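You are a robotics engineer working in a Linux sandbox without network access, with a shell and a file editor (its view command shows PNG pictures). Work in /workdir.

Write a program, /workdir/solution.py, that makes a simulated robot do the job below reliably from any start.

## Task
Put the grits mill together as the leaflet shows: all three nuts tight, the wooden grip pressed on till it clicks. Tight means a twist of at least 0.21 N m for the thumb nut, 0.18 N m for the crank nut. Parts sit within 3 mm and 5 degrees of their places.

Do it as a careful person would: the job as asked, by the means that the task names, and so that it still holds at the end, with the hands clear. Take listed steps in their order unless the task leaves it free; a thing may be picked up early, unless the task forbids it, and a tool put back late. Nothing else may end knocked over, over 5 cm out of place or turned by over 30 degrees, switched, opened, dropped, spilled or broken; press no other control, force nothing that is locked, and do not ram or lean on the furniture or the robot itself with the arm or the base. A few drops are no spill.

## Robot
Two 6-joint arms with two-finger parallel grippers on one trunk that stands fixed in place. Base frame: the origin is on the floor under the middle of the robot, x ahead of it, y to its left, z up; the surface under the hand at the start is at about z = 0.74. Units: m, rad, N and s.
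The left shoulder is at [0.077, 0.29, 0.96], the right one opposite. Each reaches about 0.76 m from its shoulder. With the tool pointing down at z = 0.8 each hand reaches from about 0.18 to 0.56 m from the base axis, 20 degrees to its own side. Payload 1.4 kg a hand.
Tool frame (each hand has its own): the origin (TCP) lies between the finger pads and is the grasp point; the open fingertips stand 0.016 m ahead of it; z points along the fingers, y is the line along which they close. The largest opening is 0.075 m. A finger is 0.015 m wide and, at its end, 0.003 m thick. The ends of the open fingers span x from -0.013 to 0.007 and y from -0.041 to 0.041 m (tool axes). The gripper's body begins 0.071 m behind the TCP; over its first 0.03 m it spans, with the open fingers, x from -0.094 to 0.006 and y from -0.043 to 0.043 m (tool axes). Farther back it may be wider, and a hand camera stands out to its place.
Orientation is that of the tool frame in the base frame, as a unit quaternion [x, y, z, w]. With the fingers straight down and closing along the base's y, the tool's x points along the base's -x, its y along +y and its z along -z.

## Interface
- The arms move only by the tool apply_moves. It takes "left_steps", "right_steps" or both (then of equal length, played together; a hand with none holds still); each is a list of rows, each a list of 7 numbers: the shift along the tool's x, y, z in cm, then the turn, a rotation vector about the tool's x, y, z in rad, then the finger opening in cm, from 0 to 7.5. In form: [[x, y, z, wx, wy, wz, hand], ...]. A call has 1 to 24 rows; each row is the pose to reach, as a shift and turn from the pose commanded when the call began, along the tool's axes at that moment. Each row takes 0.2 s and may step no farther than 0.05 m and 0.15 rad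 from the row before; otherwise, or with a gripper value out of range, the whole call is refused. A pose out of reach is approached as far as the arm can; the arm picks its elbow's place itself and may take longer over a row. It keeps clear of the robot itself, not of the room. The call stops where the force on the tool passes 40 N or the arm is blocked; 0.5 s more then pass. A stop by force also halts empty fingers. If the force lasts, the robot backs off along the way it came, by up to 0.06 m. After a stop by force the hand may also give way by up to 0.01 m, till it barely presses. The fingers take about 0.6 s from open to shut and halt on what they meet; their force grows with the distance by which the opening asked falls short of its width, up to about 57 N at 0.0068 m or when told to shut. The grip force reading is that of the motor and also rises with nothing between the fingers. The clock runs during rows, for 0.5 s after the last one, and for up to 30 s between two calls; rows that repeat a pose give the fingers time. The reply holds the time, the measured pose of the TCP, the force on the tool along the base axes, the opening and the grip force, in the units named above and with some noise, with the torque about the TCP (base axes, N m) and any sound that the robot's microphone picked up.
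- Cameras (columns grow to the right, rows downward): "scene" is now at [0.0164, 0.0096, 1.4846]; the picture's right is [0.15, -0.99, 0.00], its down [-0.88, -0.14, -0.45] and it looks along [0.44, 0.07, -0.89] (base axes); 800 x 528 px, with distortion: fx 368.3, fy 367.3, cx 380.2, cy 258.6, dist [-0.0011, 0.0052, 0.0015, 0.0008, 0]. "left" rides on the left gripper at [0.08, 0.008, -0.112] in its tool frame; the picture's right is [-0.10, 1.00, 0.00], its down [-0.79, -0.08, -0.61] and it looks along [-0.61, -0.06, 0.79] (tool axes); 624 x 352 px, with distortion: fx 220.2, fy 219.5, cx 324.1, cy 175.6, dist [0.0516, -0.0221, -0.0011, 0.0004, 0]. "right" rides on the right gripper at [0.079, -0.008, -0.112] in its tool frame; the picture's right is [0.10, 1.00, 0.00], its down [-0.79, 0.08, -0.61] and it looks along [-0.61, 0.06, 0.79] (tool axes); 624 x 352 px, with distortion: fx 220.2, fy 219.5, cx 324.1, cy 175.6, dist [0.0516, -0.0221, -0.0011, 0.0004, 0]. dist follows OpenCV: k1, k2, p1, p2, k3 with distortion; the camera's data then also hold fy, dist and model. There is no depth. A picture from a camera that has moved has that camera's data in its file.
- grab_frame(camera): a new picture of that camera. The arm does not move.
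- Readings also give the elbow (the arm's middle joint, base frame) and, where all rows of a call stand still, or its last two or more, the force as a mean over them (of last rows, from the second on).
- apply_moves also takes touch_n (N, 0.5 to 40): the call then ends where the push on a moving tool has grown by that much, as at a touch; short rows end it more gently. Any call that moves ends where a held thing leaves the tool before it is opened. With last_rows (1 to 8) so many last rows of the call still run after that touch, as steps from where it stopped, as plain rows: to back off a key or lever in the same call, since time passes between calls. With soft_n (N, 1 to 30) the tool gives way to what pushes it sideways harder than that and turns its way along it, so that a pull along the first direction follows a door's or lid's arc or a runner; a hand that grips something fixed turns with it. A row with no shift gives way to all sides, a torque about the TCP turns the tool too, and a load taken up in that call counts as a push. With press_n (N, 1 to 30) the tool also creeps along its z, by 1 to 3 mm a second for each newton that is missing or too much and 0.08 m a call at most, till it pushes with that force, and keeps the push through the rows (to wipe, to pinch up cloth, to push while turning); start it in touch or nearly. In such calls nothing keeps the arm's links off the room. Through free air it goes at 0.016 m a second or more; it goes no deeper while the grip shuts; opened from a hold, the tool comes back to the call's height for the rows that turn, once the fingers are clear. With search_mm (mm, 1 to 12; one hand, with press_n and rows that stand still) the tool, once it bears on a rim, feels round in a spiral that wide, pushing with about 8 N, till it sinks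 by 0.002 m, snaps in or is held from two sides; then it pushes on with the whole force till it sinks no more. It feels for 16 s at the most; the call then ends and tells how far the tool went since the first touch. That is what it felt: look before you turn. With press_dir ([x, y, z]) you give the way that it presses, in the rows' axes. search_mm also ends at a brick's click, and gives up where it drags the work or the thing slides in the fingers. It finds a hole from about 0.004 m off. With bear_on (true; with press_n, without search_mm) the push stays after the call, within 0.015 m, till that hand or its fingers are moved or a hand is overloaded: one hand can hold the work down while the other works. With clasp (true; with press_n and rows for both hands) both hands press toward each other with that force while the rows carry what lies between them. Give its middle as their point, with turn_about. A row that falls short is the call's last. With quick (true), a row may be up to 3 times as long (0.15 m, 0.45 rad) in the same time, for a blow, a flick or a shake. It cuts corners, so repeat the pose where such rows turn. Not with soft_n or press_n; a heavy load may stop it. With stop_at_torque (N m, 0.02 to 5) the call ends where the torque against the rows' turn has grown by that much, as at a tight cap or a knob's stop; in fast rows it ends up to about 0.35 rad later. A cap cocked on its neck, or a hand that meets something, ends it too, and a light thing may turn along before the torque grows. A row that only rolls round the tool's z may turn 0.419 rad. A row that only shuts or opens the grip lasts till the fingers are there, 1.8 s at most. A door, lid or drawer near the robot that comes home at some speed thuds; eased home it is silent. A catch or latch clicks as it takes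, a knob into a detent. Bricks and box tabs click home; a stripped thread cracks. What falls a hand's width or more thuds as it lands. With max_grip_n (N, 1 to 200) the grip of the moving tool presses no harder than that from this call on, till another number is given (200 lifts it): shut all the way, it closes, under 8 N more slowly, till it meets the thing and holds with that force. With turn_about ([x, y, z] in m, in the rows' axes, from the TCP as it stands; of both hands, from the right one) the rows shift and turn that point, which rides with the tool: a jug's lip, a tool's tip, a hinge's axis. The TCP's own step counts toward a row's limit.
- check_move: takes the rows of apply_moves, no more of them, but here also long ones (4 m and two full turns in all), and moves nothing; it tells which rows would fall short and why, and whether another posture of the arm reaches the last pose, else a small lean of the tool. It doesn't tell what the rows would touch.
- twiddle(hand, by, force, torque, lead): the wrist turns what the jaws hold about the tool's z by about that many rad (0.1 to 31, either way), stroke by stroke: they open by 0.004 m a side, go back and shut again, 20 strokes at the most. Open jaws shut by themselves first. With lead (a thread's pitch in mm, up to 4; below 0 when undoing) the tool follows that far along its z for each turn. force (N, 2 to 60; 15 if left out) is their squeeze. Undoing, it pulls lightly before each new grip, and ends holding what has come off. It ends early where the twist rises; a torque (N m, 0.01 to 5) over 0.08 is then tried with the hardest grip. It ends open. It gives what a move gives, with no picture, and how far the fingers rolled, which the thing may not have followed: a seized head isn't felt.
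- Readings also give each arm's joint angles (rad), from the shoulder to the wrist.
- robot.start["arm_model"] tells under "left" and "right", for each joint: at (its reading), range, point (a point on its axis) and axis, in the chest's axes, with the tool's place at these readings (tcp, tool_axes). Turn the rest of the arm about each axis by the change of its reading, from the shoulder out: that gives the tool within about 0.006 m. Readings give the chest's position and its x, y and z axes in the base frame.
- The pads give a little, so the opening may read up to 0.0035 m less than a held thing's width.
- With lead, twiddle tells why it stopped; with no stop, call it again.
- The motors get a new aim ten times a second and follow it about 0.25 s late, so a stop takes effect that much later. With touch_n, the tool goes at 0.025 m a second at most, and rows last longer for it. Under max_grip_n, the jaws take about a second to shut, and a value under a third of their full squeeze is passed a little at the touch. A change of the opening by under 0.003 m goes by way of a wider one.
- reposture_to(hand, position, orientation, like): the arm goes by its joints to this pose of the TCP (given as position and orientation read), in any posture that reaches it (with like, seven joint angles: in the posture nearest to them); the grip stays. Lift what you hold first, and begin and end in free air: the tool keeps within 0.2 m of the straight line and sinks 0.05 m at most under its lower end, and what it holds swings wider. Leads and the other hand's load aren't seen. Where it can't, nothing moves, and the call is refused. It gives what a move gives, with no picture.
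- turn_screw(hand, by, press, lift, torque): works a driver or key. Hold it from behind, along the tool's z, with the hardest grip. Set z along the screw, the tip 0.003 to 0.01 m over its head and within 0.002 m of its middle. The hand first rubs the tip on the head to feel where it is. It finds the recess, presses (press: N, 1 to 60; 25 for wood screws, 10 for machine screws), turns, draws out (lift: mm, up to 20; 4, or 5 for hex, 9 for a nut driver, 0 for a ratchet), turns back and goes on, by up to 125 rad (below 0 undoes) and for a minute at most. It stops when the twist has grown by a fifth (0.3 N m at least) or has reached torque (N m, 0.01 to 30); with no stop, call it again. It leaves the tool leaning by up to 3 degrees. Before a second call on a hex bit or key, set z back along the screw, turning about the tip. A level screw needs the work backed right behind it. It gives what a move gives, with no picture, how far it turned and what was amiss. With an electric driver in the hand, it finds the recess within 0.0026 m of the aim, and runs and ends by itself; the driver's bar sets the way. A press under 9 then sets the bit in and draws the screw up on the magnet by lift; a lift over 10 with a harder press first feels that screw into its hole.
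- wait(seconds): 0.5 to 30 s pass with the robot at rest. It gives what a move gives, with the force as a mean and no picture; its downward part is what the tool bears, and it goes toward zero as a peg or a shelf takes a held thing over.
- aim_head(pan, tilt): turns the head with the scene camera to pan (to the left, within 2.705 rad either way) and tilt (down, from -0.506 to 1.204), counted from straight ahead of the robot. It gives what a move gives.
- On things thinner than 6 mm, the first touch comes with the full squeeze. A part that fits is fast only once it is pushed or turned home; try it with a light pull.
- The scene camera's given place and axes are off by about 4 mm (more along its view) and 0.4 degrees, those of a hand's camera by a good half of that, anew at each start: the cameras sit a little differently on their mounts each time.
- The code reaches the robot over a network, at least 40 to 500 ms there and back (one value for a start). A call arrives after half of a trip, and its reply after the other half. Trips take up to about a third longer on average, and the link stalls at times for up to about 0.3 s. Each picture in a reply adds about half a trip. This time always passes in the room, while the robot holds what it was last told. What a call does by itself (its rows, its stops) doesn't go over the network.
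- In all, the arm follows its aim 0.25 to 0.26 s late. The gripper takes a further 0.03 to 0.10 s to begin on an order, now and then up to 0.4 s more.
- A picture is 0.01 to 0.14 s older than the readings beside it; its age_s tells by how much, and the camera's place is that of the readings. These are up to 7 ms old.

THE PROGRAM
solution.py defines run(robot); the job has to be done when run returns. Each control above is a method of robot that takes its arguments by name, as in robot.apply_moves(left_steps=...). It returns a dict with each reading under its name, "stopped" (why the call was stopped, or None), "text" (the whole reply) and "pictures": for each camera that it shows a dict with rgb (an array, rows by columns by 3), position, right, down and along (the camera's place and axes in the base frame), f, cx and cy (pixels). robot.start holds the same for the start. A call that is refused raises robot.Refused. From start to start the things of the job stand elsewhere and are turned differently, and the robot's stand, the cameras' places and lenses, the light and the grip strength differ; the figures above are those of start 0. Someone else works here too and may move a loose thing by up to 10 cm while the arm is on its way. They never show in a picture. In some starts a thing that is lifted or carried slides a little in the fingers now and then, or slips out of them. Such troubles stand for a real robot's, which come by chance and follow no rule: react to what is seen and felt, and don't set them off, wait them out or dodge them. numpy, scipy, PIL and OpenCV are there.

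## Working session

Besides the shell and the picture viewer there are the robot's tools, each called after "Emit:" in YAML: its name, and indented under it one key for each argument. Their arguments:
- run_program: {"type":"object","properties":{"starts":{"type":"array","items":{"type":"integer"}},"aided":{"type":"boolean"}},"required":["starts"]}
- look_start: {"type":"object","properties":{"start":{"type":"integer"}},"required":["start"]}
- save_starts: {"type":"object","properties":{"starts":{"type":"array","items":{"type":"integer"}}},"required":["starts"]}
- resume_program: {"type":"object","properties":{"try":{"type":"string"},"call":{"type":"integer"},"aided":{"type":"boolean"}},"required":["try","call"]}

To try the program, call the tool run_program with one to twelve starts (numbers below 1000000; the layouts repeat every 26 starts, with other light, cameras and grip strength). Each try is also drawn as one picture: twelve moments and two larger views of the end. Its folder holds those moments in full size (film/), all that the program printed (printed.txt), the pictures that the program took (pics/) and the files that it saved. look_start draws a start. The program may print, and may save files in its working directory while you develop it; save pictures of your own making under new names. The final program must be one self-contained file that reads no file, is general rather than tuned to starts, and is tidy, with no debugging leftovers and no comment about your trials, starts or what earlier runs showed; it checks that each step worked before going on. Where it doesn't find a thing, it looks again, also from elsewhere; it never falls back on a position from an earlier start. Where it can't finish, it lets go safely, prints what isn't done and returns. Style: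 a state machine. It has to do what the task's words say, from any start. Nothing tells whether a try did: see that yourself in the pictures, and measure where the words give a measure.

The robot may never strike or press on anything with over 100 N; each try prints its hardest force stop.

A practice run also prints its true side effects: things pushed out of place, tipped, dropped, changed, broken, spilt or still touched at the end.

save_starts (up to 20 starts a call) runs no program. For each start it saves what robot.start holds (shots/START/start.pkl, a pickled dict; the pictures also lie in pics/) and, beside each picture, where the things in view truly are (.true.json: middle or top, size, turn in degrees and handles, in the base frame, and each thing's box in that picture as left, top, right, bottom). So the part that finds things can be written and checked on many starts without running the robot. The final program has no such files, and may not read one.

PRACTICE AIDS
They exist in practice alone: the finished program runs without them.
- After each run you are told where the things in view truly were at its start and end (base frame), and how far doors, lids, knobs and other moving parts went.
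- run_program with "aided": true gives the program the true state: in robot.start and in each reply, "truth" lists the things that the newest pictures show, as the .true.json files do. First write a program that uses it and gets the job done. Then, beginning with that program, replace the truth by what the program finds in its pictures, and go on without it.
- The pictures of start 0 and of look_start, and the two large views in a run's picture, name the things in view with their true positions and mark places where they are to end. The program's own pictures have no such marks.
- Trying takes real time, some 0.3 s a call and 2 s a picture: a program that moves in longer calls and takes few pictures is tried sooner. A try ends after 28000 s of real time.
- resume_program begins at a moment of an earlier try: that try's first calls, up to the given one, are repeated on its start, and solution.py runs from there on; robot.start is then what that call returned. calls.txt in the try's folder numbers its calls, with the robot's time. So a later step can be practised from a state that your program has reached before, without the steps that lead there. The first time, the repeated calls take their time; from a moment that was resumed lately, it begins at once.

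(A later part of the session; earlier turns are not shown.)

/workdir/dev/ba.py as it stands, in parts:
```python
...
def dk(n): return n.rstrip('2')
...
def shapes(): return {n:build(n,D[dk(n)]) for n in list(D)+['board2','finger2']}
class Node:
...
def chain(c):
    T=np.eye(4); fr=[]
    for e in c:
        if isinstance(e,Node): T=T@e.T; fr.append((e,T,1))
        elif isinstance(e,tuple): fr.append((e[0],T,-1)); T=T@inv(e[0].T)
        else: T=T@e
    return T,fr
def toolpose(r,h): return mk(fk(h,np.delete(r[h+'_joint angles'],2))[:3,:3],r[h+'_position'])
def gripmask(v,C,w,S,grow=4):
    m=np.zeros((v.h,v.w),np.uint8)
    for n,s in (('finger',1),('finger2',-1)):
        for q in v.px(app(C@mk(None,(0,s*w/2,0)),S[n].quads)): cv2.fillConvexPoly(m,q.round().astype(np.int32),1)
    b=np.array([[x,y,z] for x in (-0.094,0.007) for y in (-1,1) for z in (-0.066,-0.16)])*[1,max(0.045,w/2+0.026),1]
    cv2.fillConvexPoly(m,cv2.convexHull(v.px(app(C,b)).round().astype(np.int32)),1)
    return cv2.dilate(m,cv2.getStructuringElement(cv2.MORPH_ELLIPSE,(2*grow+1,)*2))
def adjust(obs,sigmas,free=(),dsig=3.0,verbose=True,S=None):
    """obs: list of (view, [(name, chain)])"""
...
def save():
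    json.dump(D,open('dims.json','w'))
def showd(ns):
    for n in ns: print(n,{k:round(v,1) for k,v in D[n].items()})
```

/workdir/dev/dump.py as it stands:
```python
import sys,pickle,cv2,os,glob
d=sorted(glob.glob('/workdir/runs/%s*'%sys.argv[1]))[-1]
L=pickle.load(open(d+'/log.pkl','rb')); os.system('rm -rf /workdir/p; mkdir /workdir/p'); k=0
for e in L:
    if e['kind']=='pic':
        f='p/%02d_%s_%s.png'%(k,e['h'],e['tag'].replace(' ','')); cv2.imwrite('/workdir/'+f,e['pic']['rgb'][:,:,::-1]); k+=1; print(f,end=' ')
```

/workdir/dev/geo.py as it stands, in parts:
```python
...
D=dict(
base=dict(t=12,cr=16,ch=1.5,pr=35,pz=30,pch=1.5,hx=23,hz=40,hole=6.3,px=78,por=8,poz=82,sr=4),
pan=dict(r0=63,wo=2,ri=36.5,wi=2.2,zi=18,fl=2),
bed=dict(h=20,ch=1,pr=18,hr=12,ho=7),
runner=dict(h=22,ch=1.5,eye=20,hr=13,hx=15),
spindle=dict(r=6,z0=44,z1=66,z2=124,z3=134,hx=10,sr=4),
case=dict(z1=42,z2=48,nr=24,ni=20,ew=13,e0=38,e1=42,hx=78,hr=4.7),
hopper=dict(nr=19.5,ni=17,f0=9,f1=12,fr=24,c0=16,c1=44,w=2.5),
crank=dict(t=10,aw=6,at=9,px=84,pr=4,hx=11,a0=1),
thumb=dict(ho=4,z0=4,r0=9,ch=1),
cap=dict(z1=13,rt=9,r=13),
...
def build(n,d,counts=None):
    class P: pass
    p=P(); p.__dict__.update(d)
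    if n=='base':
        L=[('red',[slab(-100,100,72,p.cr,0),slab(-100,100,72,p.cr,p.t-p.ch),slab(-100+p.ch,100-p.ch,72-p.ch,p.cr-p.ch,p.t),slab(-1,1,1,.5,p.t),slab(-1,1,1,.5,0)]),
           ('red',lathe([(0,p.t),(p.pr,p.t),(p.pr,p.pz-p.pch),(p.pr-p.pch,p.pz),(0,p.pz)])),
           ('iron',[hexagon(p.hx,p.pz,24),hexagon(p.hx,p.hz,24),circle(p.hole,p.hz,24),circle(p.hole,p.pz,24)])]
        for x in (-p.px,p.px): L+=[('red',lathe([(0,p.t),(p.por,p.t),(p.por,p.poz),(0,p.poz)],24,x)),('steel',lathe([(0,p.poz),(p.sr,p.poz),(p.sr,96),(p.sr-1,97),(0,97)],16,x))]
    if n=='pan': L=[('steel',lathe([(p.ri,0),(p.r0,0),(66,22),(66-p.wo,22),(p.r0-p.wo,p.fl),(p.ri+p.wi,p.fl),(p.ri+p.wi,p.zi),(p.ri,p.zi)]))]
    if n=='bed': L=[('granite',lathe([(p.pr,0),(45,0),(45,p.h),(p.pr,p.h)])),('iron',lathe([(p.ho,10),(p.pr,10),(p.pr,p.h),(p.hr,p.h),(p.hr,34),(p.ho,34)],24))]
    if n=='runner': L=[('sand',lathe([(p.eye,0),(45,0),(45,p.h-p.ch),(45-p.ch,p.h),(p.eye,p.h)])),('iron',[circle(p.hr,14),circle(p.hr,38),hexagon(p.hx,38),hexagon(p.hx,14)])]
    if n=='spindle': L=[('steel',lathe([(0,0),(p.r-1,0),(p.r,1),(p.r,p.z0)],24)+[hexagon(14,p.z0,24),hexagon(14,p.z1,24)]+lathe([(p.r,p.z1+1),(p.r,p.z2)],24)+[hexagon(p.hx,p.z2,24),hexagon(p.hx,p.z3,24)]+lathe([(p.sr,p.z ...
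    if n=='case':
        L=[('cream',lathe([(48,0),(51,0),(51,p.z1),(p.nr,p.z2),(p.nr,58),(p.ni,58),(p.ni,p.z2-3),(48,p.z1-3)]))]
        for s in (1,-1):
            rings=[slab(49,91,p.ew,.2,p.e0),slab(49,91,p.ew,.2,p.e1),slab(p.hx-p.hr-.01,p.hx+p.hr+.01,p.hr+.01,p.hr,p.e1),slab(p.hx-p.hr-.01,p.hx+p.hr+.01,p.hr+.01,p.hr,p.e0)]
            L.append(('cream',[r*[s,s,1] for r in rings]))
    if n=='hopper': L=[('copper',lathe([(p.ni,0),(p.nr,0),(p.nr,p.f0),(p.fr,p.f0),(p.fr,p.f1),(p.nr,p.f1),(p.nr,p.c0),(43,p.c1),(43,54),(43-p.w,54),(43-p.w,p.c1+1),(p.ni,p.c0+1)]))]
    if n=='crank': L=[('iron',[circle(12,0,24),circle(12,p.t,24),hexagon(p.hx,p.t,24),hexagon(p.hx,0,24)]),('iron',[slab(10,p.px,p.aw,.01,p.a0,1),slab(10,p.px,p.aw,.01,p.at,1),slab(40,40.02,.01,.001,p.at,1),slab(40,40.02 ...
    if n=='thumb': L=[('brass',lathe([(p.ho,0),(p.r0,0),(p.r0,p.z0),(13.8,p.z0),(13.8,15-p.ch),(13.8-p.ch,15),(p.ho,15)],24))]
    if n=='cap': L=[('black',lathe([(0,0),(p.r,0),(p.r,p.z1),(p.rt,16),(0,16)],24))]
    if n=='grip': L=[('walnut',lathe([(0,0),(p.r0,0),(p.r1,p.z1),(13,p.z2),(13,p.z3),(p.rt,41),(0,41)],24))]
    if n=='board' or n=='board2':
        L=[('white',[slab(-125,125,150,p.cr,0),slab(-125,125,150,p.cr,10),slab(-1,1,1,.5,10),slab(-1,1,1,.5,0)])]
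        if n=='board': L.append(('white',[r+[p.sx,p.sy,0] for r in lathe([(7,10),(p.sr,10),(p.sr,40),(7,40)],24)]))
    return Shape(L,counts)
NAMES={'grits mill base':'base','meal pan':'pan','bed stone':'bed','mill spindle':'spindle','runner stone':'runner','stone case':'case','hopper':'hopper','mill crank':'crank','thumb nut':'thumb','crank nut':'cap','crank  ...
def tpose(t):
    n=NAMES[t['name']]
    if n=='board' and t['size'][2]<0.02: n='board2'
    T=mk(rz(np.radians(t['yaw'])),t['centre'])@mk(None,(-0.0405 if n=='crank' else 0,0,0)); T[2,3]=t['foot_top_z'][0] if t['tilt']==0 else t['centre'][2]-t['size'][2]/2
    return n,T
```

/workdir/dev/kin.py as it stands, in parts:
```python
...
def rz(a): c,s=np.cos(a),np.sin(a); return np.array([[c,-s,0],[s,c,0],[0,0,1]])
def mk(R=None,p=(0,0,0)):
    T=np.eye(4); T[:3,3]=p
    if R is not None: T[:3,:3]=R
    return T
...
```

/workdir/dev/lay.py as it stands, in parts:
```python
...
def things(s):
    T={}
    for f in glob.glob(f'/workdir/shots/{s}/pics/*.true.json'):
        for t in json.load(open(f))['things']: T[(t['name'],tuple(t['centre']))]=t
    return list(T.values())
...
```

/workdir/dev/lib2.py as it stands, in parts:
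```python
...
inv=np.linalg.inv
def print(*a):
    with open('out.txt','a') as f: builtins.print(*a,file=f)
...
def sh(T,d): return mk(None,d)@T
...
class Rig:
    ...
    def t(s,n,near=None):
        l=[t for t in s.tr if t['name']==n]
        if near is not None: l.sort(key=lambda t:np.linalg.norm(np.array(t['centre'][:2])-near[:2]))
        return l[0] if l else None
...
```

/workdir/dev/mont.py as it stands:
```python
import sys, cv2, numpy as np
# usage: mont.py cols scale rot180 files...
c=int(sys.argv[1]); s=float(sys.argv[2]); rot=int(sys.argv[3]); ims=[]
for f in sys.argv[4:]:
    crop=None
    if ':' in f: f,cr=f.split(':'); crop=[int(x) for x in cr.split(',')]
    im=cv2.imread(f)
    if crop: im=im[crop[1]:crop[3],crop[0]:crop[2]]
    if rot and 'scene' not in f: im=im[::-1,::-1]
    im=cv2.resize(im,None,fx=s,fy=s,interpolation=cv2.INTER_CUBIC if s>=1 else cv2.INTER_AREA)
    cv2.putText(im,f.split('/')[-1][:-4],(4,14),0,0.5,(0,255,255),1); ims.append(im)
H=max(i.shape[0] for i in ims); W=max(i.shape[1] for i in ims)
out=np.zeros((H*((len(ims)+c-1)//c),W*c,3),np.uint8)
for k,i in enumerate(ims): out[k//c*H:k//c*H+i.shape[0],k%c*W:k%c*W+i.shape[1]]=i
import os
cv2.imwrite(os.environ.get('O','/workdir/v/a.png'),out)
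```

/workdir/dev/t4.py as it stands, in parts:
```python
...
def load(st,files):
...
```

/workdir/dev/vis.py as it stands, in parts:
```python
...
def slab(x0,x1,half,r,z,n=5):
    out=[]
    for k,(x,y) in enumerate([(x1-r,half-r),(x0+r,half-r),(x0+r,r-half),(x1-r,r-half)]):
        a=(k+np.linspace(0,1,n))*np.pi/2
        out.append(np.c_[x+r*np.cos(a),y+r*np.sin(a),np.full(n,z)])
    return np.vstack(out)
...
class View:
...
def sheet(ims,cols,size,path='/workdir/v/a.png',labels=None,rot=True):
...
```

View /workdir/v/a.png

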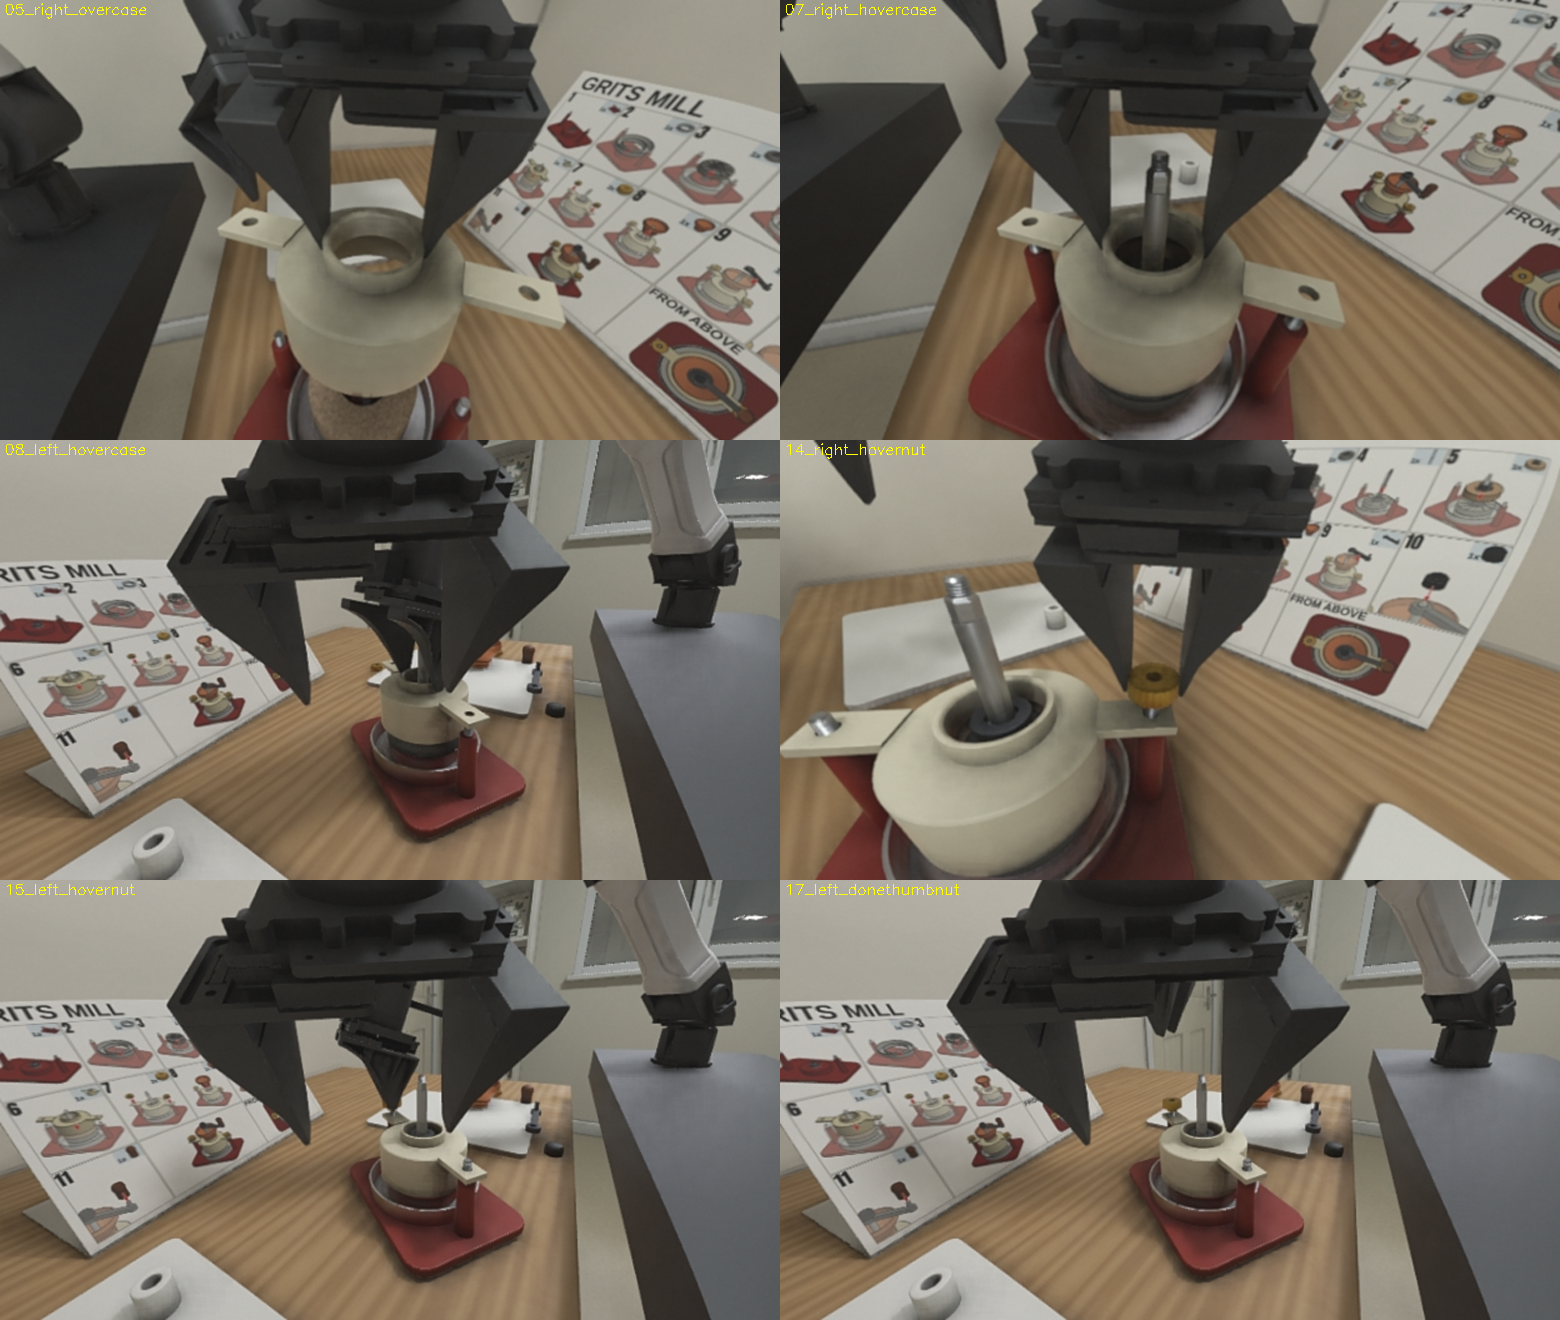

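```bash
cd /workdir/dev
cat > c1.py <<'E'
from ba import *
from lay import things
S=shapes(); acc={}
def sil(v,sh,T):
    m=np.zeros((v.h,v.w),np.uint8)
    for q in v.px(app(inv(v.T)@T,sh.quads)): cv2.fillConvexPoly(m,q.round().astype(np.int32),1)
    return m
W=[]
for s in list(range(28))+[52]:
    st=pickle.load(open(f'../shots/{s}/start.pkl','rb')); v=View(st['pictures']['scene']); L=np.log(v.lin+8); F=np.dstack([L[...,0]-L[...,1],L[...,2]-L[...,1],L[...,1]])
    tr=[t for t in json.load(open(f'../shots/{s}/pics/000_scene.true.json'))['things'] if 'box' in t and t['name'] in NAMES and t['tilt']<3]
    M=[(tpose(t)[0],sil(v,S[tpose(t)[0]],tpose(t)[1])) for t in tr]
    b=sum(m for n,m in M if n.startswith('board'))>0; f=F[b]; w=np.median(f[f[:,2]>np.percentile(f[:,2],70)],0); W.append(w)
    for n,m in M:
        m=cv2.erode(m,np.ones((3,3) if n in('crank','spindle') else (5,5)))
        if m.sum()>5: acc.setdefault(n,[]).append(np.percentile(F[m>0]-w,[20,50,80],axis=0))
    ring=cv2.dilate(sum(m for n,m in M if n=='base'),np.ones((41,41)))>cv2.dilate(sum(m for n,m in M),np.ones((9,9))); f=F[ring]-w; acc.setdefault('wood',[]).append(np.percentile(f[f[:,0]>0.1],[5,50,95],axis=0))
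print('white',np.mean(W,0).round(2),np.std(W,0).round(3),np.min(W,0).round(2),np.max(W,0).round(2))
for n,a in acc.items(): a=np.array(a); m=np.median(a,0); print(n,len(a),'lo',m[0].round(2),'med',m[1].round(2),'hi',m[2].round(2),'mad',(1.5*np.median(abs(a[:,1]-m[1]),0)).round(2))
print({round(t['foot_top_z'][0],3) for s in range(26) for t in things(s) if t['name']=='grits mill base'})
ims=[]
for s in (1,4,5,6,8,11,12,14,15,16,20,21):
    v=View(pickle.load(open(f'../shots/{s}/start.pkl','rb'))['pictures']['scene']); x,y=np.meshgrid(np.arange(.85,.1,-.003),np.arange(.8,-.75,-.003),indexing='ij'); uv=v.px(app(inv(v.T),np.dstack([x,y,x*0+.745]))).astype(np.float32); ims.append(cv2.remap(v.rgb[...,::-1],uv[...,0],uv[...,1],1))
sheet(ims,3,(517,250),rot=False)
E
python c1.py
```

```text
white [ 0.   -0.04  5.37] [0.029 0.029 0.084] [-0.08 -0.09  5.18] [0.04 0.02 5.52]
base 29 lo [ 0.58 -0.07 -1.26] med [ 0.62 -0.05 -1.15] hi [ 0.68 -0.03 -1.06] mad [0.07 0.01 0.13]
pan 23 lo [-0.01 -0.03 -0.96] med [-0.   -0.01 -0.8 ] hi [ 0.01  0.01 -0.53] mad [0.01 0.02 0.23]
bed 16 lo [ 0.   -0.02 -1.08] med [ 0.01 -0.01 -0.74] hi [ 0.02  0.01 -0.62] mad [0.01 0.02 0.15]
spindle 19 lo [ 0.   -0.06 -0.99] med [ 0.02 -0.03 -0.63] hi [ 0.05  0.02 -0.47] mad [0.02 0.01 0.24]
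runner 22 lo [ 0.1  -0.16 -0.87] med [ 0.13 -0.15 -0.46] hi [ 0.14 -0.1  -0.37] mad [0.01 0.01 0.12]
case 24 lo [-0.01 -0.09 -1.32] med [ 0.02 -0.06 -0.71] hi [ 0.03  0.02 -0.12] mad [0.01 0.07 0.72]
hopper 28 lo [ 0.47 -0.34 -1.38] med [ 0.53 -0.31 -1.2 ] hi [ 0.58 -0.28 -1.02] mad [0.03 0.04 0.18]
crank 24 lo [-0.01 -0.05 -1.09] med [ 0.01  0.01 -0.95] hi [ 0.05  0.04 -0.79] mad [0.04 0.04 0.14]
thumb 43 lo [ 0.18 -0.72 -0.79] med [ 0.2  -0.63 -0.59] hi [ 0.23 -0.53 -0.49] mad [0.02 0.04 0.15]
cap 25 lo [-0.   -0.04 -1.2 ] med [ 0.02  0.   -1.11] hi [ 0.05  0.03 -0.96] mad [0.01 0.02 0.14]
grip 26 lo [ 0.21 -0.21 -1.22] med [ 0.26 -0.18 -1.05] hi [ 0.3  -0.13 -0.84] mad [0.04 0.03 0.23]
board2 29 lo [-0.   -0.02 -1.01] med [ 0.  -0.  -0.1] hi [0.01 0.01 0.01] mad [0.   0.   0.11]
board 29 lo [-0.   -0.02 -0.76] med [ 0.   -0.01 -0.25] hi [ 0.01 -0.   -0.07] mad [0.   0.01 0.13]
wood 29 lo [ 0.16 -0.29 -0.79] med [ 0.19 -0.26 -0.48] hi [ 0.21 -0.22 -0.35] mad [0.01 0.01 0.1 ]
{0.74}
```

View /workdir/v/a.png

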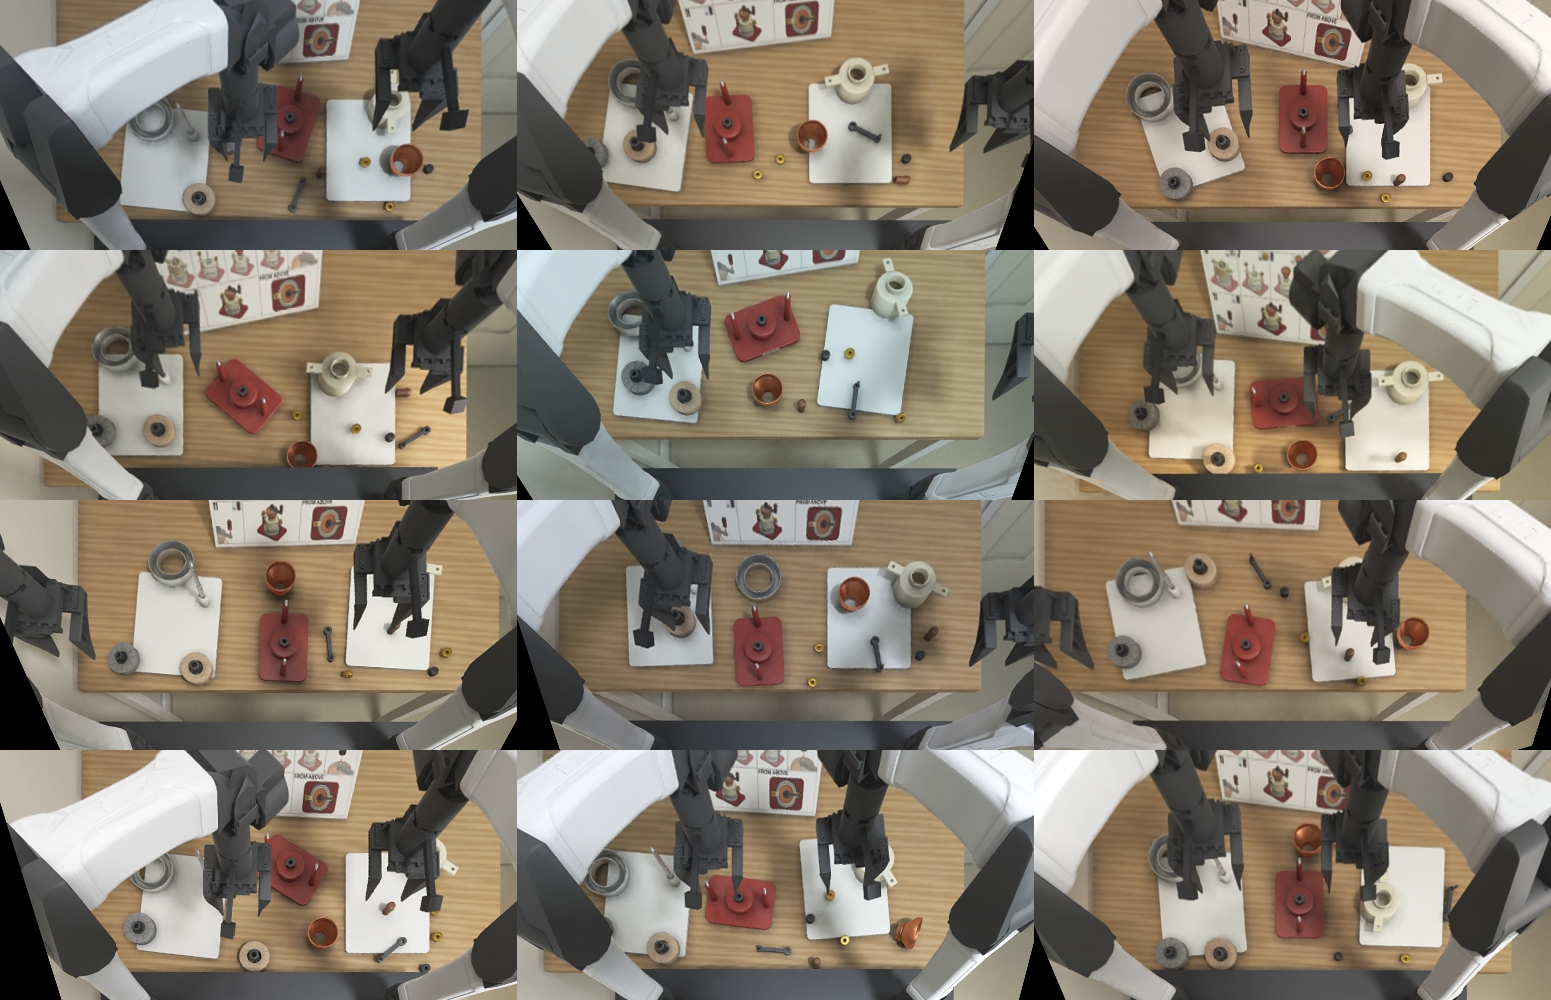

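```bash
cd /workdir/dev
cat t4.py t5.py t6.py; cd ..; python dev/dump.py 009 >/dev/null; ls p | tr '\n' ' '; python dev/mont.py 3 2 1 p/*left_hoverpan*:190,20,460,240 p/*left_hoverbed*:190,20,460,240 p/*left_hoverspindle*:190,50,460,270 p/*left_donespindle*:190,20,460,240 p/*left_hoverrunner*:190,20,460,240 p/*left_donerunner*:190,20,460,240
```

```text
from ba import *
import sys
D['base'].update(t=10,pz=28,hz=38,poz=80,por=8); D['case'].update(e0=40,e1=45)
S=shapes()
PLAT=Shape([('iron',[slab(-300,150,500,1,850,2),slab(-300,150,500,1,895,2),slab(-1,1,1,.5,895,2),slab(-1,1,1,.5,850,2)])])
def load(st,files):
    tr=json.load(open(f'../shots/{st%26}/pics/000_scene.true.json'))['things']
    W=[(n,Node(T,[0.0004,0.0004,0.0002],[0.001,0.001,0.005])) for n,T in (tpose(t) for t in tr if t['name']!='leaflet')]
    out=[]
    E=[e for f in files for e in pickle.load(open(f,'rb')) if e['kind']=='pic' and e['h']!='scene' and e['tag']!='other']
    for h in SIDE:
        nd=Node(np.eye(4),0.002,0.003); fo=[]; Eh=[e for e in E if e['h']==h]
        for e in Eh:
            v=View(e['pic']); C=inv(v.T)@toolpose(e['r'],h); v.mask[225:]=1; w=e['r'][h+'_grip_width']
            if w>0.01: fo.append((v,[('finger',[nd,C@mk(None,(0,w/2,0))]),('finger2',[nd,C@mk(None,(0,-w/2,0))])]))
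        adjust(fo,[4,3,2,1,1,0.7],verbose=False,S=S); C=nd.T@C
        for e in Eh:
            v=View(e['pic']); v.hand=h; v.st=st; v.r=e['r']; v.mask=gripmask(v,C,e['r'][h+'_grip_width'],S); v.C=C
            g=np.stack(np.meshgrid(np.arange(0,v.w,4),np.arange(0,v.h,4)),-1).reshape(-1,2); p=v.on(g,0.85) ; d=v.ray(g)
            v.mask|=cv2.resize(((p[:,0]<0.17)&(d[:,2]<0)).reshape(v.h//4,-1).astype(np.uint8),(v.w,v.h))
            v.node=Node(toolpose(e['r'],h),0.008,0.05); del v.img
            out.append((v,[(n,[C,(v.node,),o]) for n,o in W]))
    return out
def fixed(o): return (o[0],[(n,[c[0],c[1],c[2].T]) for n,c in o[1]])
if __name__=='__main__':
    obs=load(0,['../runs/004_start0/log.pkl','../runs/005_start0/log.pkl'])+load(22,['../runs/005_start22/log.pkl'])+load(25,['../runs/005_start25/log.pkl'])
    last={}
    for o in obs:
        v=o[0]; best=(0,None)
        for E in [np.eye(4)]+last.get((v.st,v.hand),[])[-1:]:
            v.node.T=v.node.T0@E
            try: sc=adjust([fixed(o)],[12,9,6,4,2.5,1.5,1],verbose=False,S=S)
            except Exception as x: sc=0.01
            if sc>best[0]: best=(sc,v.node.T)
        v.sc,v.node.T=best
        if v.sc>0.3: last.setdefault((v.st,v.hand),[]).append(inv(v.node.T0)@v.node.T)
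    print(np.array([o[0].sc for o in obs]).round(2))
    pickle.dump(obs,open('/tmp/obs.pkl','wb'))
from ba import *
obs=[o for o in pickle.load(open('/tmp/obs.pkl','rb')) if sum(c for s,c in o[0].score.values())>250]
print(len(obs))
ns=[n for n in D if n!='finger']
D['base'].update(t=10,pz=28,hz=38,poz=80,por=8); D['case'].update(e0=40,e1=45)
adjust(obs,[3,2.5,2,2,1.5,1.5,1,1,0.7,0.7],ns); print(); showd(ns); save()
pickle.dump(obs,open('/tmp/obs2.pkl','wb'))
from ba import *
import sys
obs=pickle.load(open('/tmp/obs2.pkl','rb')); S=shapes(); ims=[]; lab=[]
for n in sys.argv[1:]:
    c=[]
    for j,(v,its) in enumerate(obs):
        for k,(m,ch) in enumerate(its):
            if m!=n: continue
            T=chain(ch)[0]; uv=v.px(app(T,S[n].p[::7])); 
            if T[2,3]<0.05 or uv.min()<0 or uv[:,0].max()>620 or uv[:,1].max()>350 or v.mask[uv[:,1].astype(int),uv[:,0].astype(int)].mean()>0.1 or v.score.get(n,(0,0))[1]<20: continue
            e=inv(T)[:3,3]; c.append((np.linalg.norm(e),e[2]/np.linalg.norm(e),j,k))
    for key in (lambda a:a[0]*(0.5+a[1]),lambda a:a[0]*(0.1+a[1])**2.5):
        if not c: continue
        a=min(c,key=key); c.remove(a); v,its=obs[a[2]]
        ims.append(draw(v,[(S[m],chain(ch)[0]) for m,ch in its],6,crop=a[3])); lab.append(f'{n} {a[2]}')
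sheet(ims,4,(470,390),labels=lab)
00_left_premealpan.png 01_left_atmealpan.png 02_left_heldmealpan.png 03_right_overpan.png 04_left_overpan.png 05_right_hoverpan.png 06_left_hoverpan.png 07_right_donemealpan.png 08_left_donemealpan.png 09_left_prebedstone.png 10_left_atbedstone.png 11_left_heldbedstone.png 12_right_hoverbed.png 13_left_hoverbed.png 14_right_donebedstone.png 15_left_donebedstone.png 16_left_premillspindle.png 17_left_atmillspindle.png 18_left_heldmillspindle.png 19_right_hoverspindle.png 20_left_hoverspindle.png 21_right_searched.png 22_left_searched.png 23_right_donemillspindle.png 24_left_donemillspindle.png 25_left_prerunnerstone.png 26_left_atrunnerstone.png 27_left_heldrunnerstone.png 28_right_hoverrunner.png 29_left_hoverrunner.png 30_right_onrunner.png 31_left_onrunner.png 32_right_onrunner.png 33_left_onrunner.png 34_right_donerunnerstone.png 35_left_donerunnerstone.png [ WARN:0@0.006] global loadsave.cpp:275 findDecoder imread_('p/*left_hoverpan*'): can't open/read file: check file path/integrity
Traceback (most recent call last):
  File "/workdir/dev/mont.py", line 8, in <module>
    if crop: im=im[crop[1]:crop[3],crop[0]:crop[2]]
                ~~^^^^^^^^^^^^^^^^^^^^^^^^^^^^^^^^^
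TypeError: 'NoneType' object is not subscriptable
```

View /workdir/v/a.png

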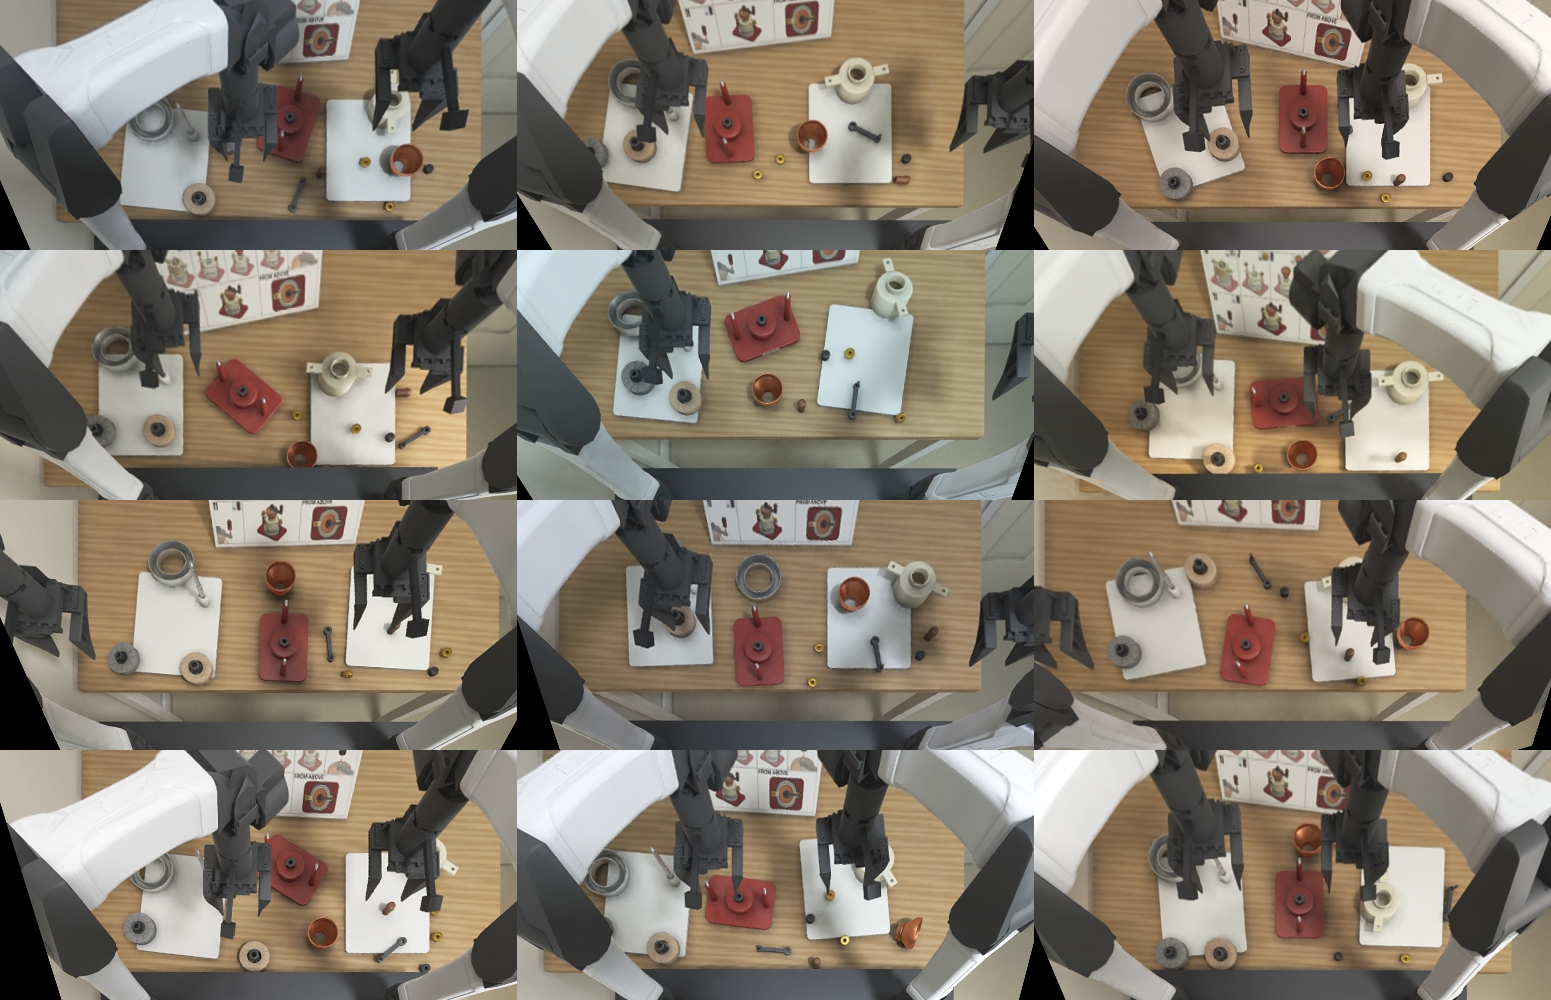

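```bash
cd /workdir/dev; python - <<'E'
s=open('geo.py').read()
s=s.replace("base=dict(t=12,","base=dict(b0=2,sz=97,t=12,").replace("slab(-100,100,72,p.cr,0),slab(-100,100,72,p.cr,p.t-p.ch)","slab(-100,100,72,p.cr,p.b0),slab(-100,100,72,p.cr,p.t-p.ch)").replace("(p.sr,96),(p.sr-1,97),(0,97)","(p.sr,p.sz-1),(p.sr-1,p.sz),(0,p.sz)")
s=s.replace("pan=dict(r0=63,","pan=dict(r1=66,r0=63,").replace("(66,22),(66-p.wo,22)","(p.r1,22),(p.r1-p.wo,22)")
s=s.replace("bed=dict(h=20,","bed=dict(r=45,h=20,").replace("(45,0),(45,p.h),","(p.r,0),(p.r,p.h),").replace("runner=dict(h=22,","runner=dict(r=45,h=22,").replace("(45,0),(45,p.h-p.ch),(45-p.ch,p.h)","(p.r,0),(p.r,p.h)")
s=s.replace("case=dict(z1=42,","case=dict(r=51,z1=42,").replace("(51,0),(51,p.z1)","(p.r,0),(p.r,p.z1)")
s=s.replace("thumb=dict(ho=4,","thumb=dict(r=13.8,ho=4,").replace("(13.8,p.z0),(13.8,15-p.ch),(13.8-p.ch,15)","(p.r,p.z0),(p.r,15)")
s=s.replace("slab(-100,100,72,p.cr,p.t-p.ch),slab(-100+p.ch,100-p.ch,72-p.ch,p.cr-p.ch,p.t)","slab(-100,100,72,p.cr,p.t)").replace("(p.pr,p.pz-p.pch),(p.pr-p.pch,p.pz)","(p.pr,p.pz)")
open('geo.py','w').write(s)
E
cat > t5.py <<'E'
from ba import *
obs=pickle.load(open('/tmp/obs2.pkl','rb'))
D['base'].update(t=13.5,pz=33.5,hz=45,poz=84,b0=2); D['pan'].update(ri=41.5,wi=2.4); D['case'].update(z1=40,z2=48,nr=26,ni=22.5,e0=44,e1=48); D['hopper'].update(c0=16); D['spindle'].update(z0=48); D['grip'].update(z2=28,z3=34)
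S=shapes(); Cs={o[0].hand:o[0].C for o in obs if o[0].st==0}; base=[c[2] for o in obs if o[0].st==0 for n,c in o[1] if n=='base'][0]
Z=dict(pan=14,bed=34,spindle=20,runner=54,case=40); N={n:Node(mk(None,(0,0,z/1000)),[.0006,.0006,.0001],[.003,.003,.02]) for n,z in Z.items()}
for e in [e for f in ('009','010') for e in pickle.load(open(f'../runs/{f}_start0/log.pkl','rb')) if e['kind']=='pic' and e['h']!='scene']:
    h=e['h']; v=View(e['pic']); C=Cs[h]; v.st=-1; v.hand=h; v.mask=gripmask(v,C,e['r'][h+'_grip_width'],S); v.node=Node(toolpose(e['r'],h),0.005,0.03); del v.img; its=[('base',[C,(v.node,),base])]
    if not any(k in e['tag'] for k in ('done','hover','over')): continue
    for t in e['truth']:
        if t['name'] not in NAMES: continue
        n,T=tpose(t); near=np.hypot(T[0,3]-.347,T[1,3]-.074)<0.09
        if n in Z and near and abs(T[2,3]-.74-Z[n]/1000)<0.002: its.append((n,[C,(v.node,),base,N[n],mk(rz(np.radians(t['yaw']+34)))]))
        elif near and n!='base' and t['tilt']<3: its.append((n,[C,(v.node,),Node(T,0.0005,0.02)]))
    if adjust([(v,[(n,c[:2]+[chain(c[2:])[0]]) for n,c in its])],[9,6,4,2.5,1.5,1],verbose=False,S=S)>0.35: obs.append((v,its))
print(len(obs))
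fix={('pan','wi'),('case','e1'),('hopper','c0'),('spindle','z0')}
fr=[(n,k) for n in D if n!='finger' for k in D[n] if (n,k) not in fix and k not in('ch','pch')]
adjust(obs,[1.5,1.2,1,1,0.7,0.7],fr,dsig=0.5); print(); showd([n for n in D if n!='finger']); save()
pickle.dump(obs,open('/tmp/obs3.pkl','wb'))
E
ls /tmp/obs2.pkl && time python t5.py && sed -i 's/obs2/obs3/; s/(470,390)/(400,330)/' t6.py && python t6.py case pan hopper spindle grip cap thumb crank
```

```text
/tmp/obs2.pkl
176
sg 1.5 inl 0.661; sg 1.2 inl 0.639; sg 1 inl 0.617; sg 1 inl 0.617; sg 0.7 inl 0.569; sg 0.7 inl 0.57; 
base {'b0': 5.0, 'sz': 97.1, 't': 12.9, 'cr': 22.1, 'ch': 0.2, 'pr': 39.7, 'pz': 33.1, 'pch': -0.1, 'hx': 24.9, 'hz': 44.6, 'hole': 6.0, 'px': 78.2, 'por': 8.5, 'poz': 82.2, 'sr': 3.8}
pan {'r1': 66.1, 'r0': 63.6, 'wo': 2.4, 'ri': 41.0, 'wi': 2.4, 'zi': 17.9, 'fl': 2.5}
bed {'r': 45.0, 'h': 19.7, 'ch': 1.0, 'pr': 19.1, 'hr': 12.0, 'ho': 7.2}
runner {'r': 44.9, 'h': 21.3, 'ch': 0.2, 'eye': 20.9, 'hr': 13.9, 'hx': 14.6}
spindle {'r': 6.0, 'z0': 48, 'z1': 68.6, 'z2': 126.1, 'z3': 136.0, 'hx': 9.8, 'sr': 3.9}
case {'r': 51.0, 'z1': 45.3, 'z2': 45.7, 'nr': 26.4, 'ni': 22.6, 'ew': 12.0, 'e0': 42.8, 'e1': 48, 'hx': 78.1, 'hr': 4.4}
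hopper {'nr': 21.4, 'ni': 19.2, 'f0': 12.2, 'f1': 15.2, 'fr': 26.8, 'c0': 16, 'c1': 41.7, 'w': 2.6}
crank {'t': 9.7, 'aw': 6.0, 'at': 9.1, 'px': 84.1, 'pr': 3.8, 'hx': 10.4, 'a0': 0.7}
thumb {'r': 13.8, 'ho': 4.1, 'z0': 5.7, 'r0': 7.3, 'ch': 0.0}
cap {'z1': 12.8, 'rt': 10.2, 'r': 12.5}
grip {'r0': 10.6, 'z1': 18.6, 'r1': 10.6, 'z2': 29.4, 'z3': 31.9, 'rt': 9.3}
board {'cr': 11.8, 'sx': 80.2, 'sy': 70.1, 'sr': 13.6}
real	0m42.107s
user	0m38.545s
sys	0m1.883s
```

View /workdir/v/a.png

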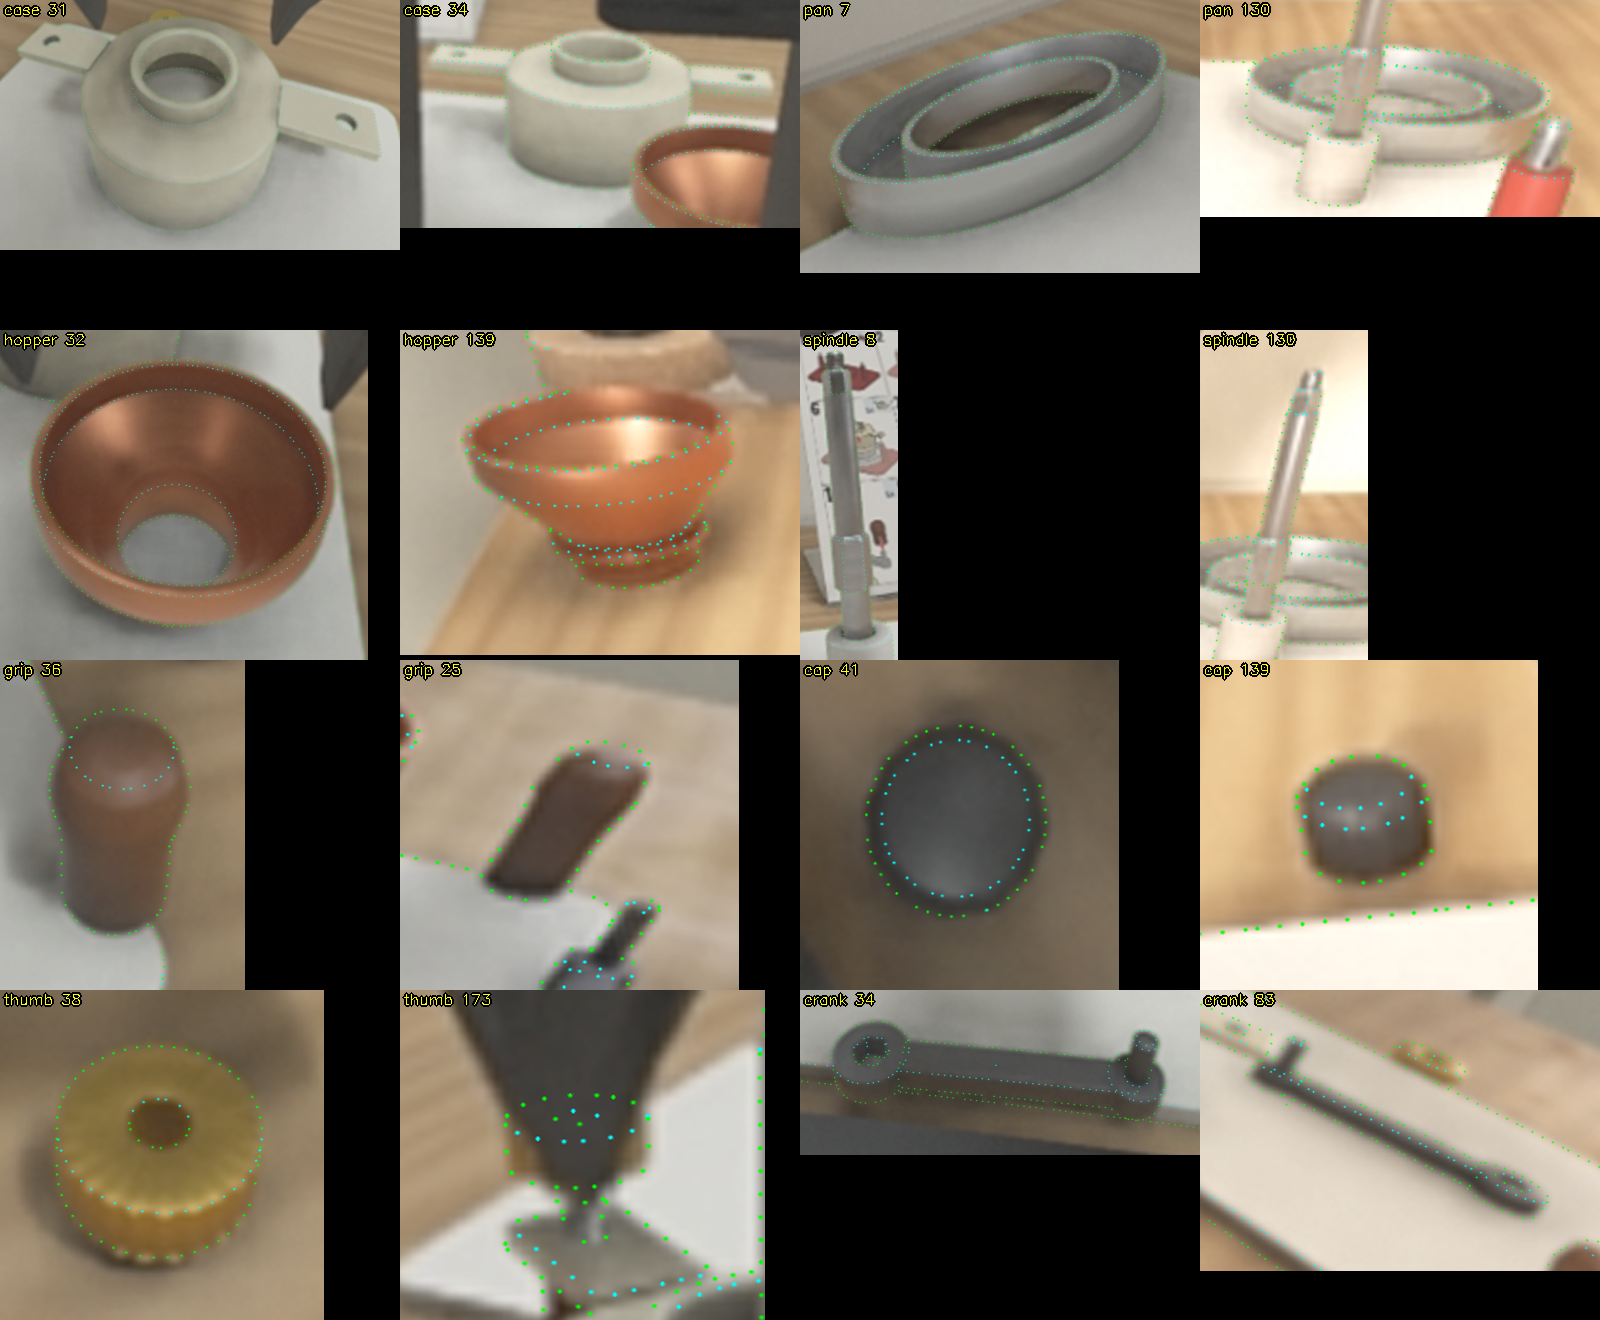

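```bash
cd /workdir/dev; cat > c2.py <<'E'
from ba import *
S=shapes(); obs=pickle.load(open('/tmp/obs3.pkl','rb')); acc={}; W={}
for v,its in obs:
    lab=np.zeros((v.h,v.w),np.uint8); Q=[]; keys=[]
    for n,c in its:
        P=app(chain(c)[0],S[n].quads)
        for p,m in zip(P,S[n].qmat):
            if p[:,2].min()>0.02:
                if (dk(n),m) not in keys: keys.append((dk(n),m))
                Q.append((np.linalg.norm(p.mean(0))+(5 if m=='white' else 0),keys.index((dk(n),m))+1,v.px(p)))
    for d,k,q in sorted(Q,key=lambda a:-a[0]): cv2.fillConvexPoly(lab,q.round().astype(np.int32),k)
    lab[v.mask>0]=0; L=np.log(v.lin+8); F=np.dstack([L[...,0]-L[...,1],L[...,2]-L[...,1],L[...,1]]); cam=(max(v.st,0),v.hand)
    for k,key in enumerate(keys):
        m=cv2.erode((lab==k+1).astype(np.uint8),np.ones((3,3)))>0
        if m.sum()<60: continue
        if key[0]=='board':
            if m.sum()>3000: f=F[m]; W.setdefault(cam,[]).append(np.median(f[f[:,2]>np.percentile(f[:,2],70)],0))
        acc.setdefault(key,[]).append((cam,F[m][np.random.randint(m.sum(),size=100)]))
for c in W: print(c,np.median(W[c],0).round(2),np.std(W[c],0).round(3))
for k,a in acc.items(): f=np.vstack([x-np.median(W[c],0) for c,x in a]); print(*k,len(a),*np.percentile(f,[7,50,93],axis=0).T.round(2))
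E
python c2.py
```

```text
(0, 'left') [ 0.   -0.02  5.31] [0.001 0.004 0.064]
(0, 'right') [-0.   -0.04  5.28] [0.002 0.006 0.084]
(22, 'left') [ 0.06 -0.09  5.29] [0.009 0.015 0.111]
(22, 'right') [ 0.04 -0.08  5.24] [0.014 0.014 0.068]
(25, 'left') [ 0.04 -0.08  5.49] [0.013 0.006 0.04 ]
(25, 'right') [ 0.03 -0.05  5.54] [0.017 0.012 0.039]
base red 147 [0.43 0.66 0.81] [-0.15 -0.06  0.  ] [-1.57 -1.18 -0.88]
base iron 87 [-0.02  0.05  0.27] [-0.02  0.04  0.08] [-1.77 -1.13 -0.8 ]
base steel 79 [-0.03  0.01  0.09] [-0.06  0.    0.05] [-0.81 -0.48 -0.03]
case cream 113 [0.01 0.04 0.1 ] [-0.19 -0.12 -0.08] [-0.83 -0.31 -0.02]
crank iron 57 [-0.03 -0.    0.07] [-0.07  0.03  0.08] [-1.41 -1.03 -0.7 ]
thumb brass 95 [0.08 0.23 0.38] [-0.8  -0.64 -0.32] [-1.24 -0.73 -0.13]
cap black 48 [-0.01  0.06  0.18] [-0.2  -0.04  0.04] [-1.74 -1.29 -0.8 ]
grip walnut 56 [0.16 0.32 0.4 ] [-0.32 -0.22 -0.09] [-1.58 -1.12 -0.72]
board white 148 [-0.01  0.    0.03] [-0.06 -0.01  0.01] [-0.43 -0.1   0.05]
pan steel 96 [-0.01  0.03  0.28] [-0.09 -0.03  0.02] [-1.25 -0.69 -0.29]
bed granite 56 [-0.    0.03  0.07] [-0.07 -0.03  0.01] [-1.21 -0.71 -0.33]
bed iron 42 [-0.02  0.    0.04] [-0.02  0.03  0.07] [-1.7  -1.35 -0.97]
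spindle steel 92 [0.   0.04 0.11] [-0.11 -0.05 -0.  ] [-0.82 -0.51 -0.16]
runner sand 63 [0.11 0.15 0.21] [-0.23 -0.17 -0.1 ] [-1.23 -0.45 -0.2 ]
runner iron 49 [-0.04  0.03  0.12] [-0.07  0.01  0.08] [-1.74 -1.22 -0.77]
hopper copper 83 [0.35 0.53 0.66] [-0.44 -0.33 -0.22] [-1.55 -1.17 -0.62]
```

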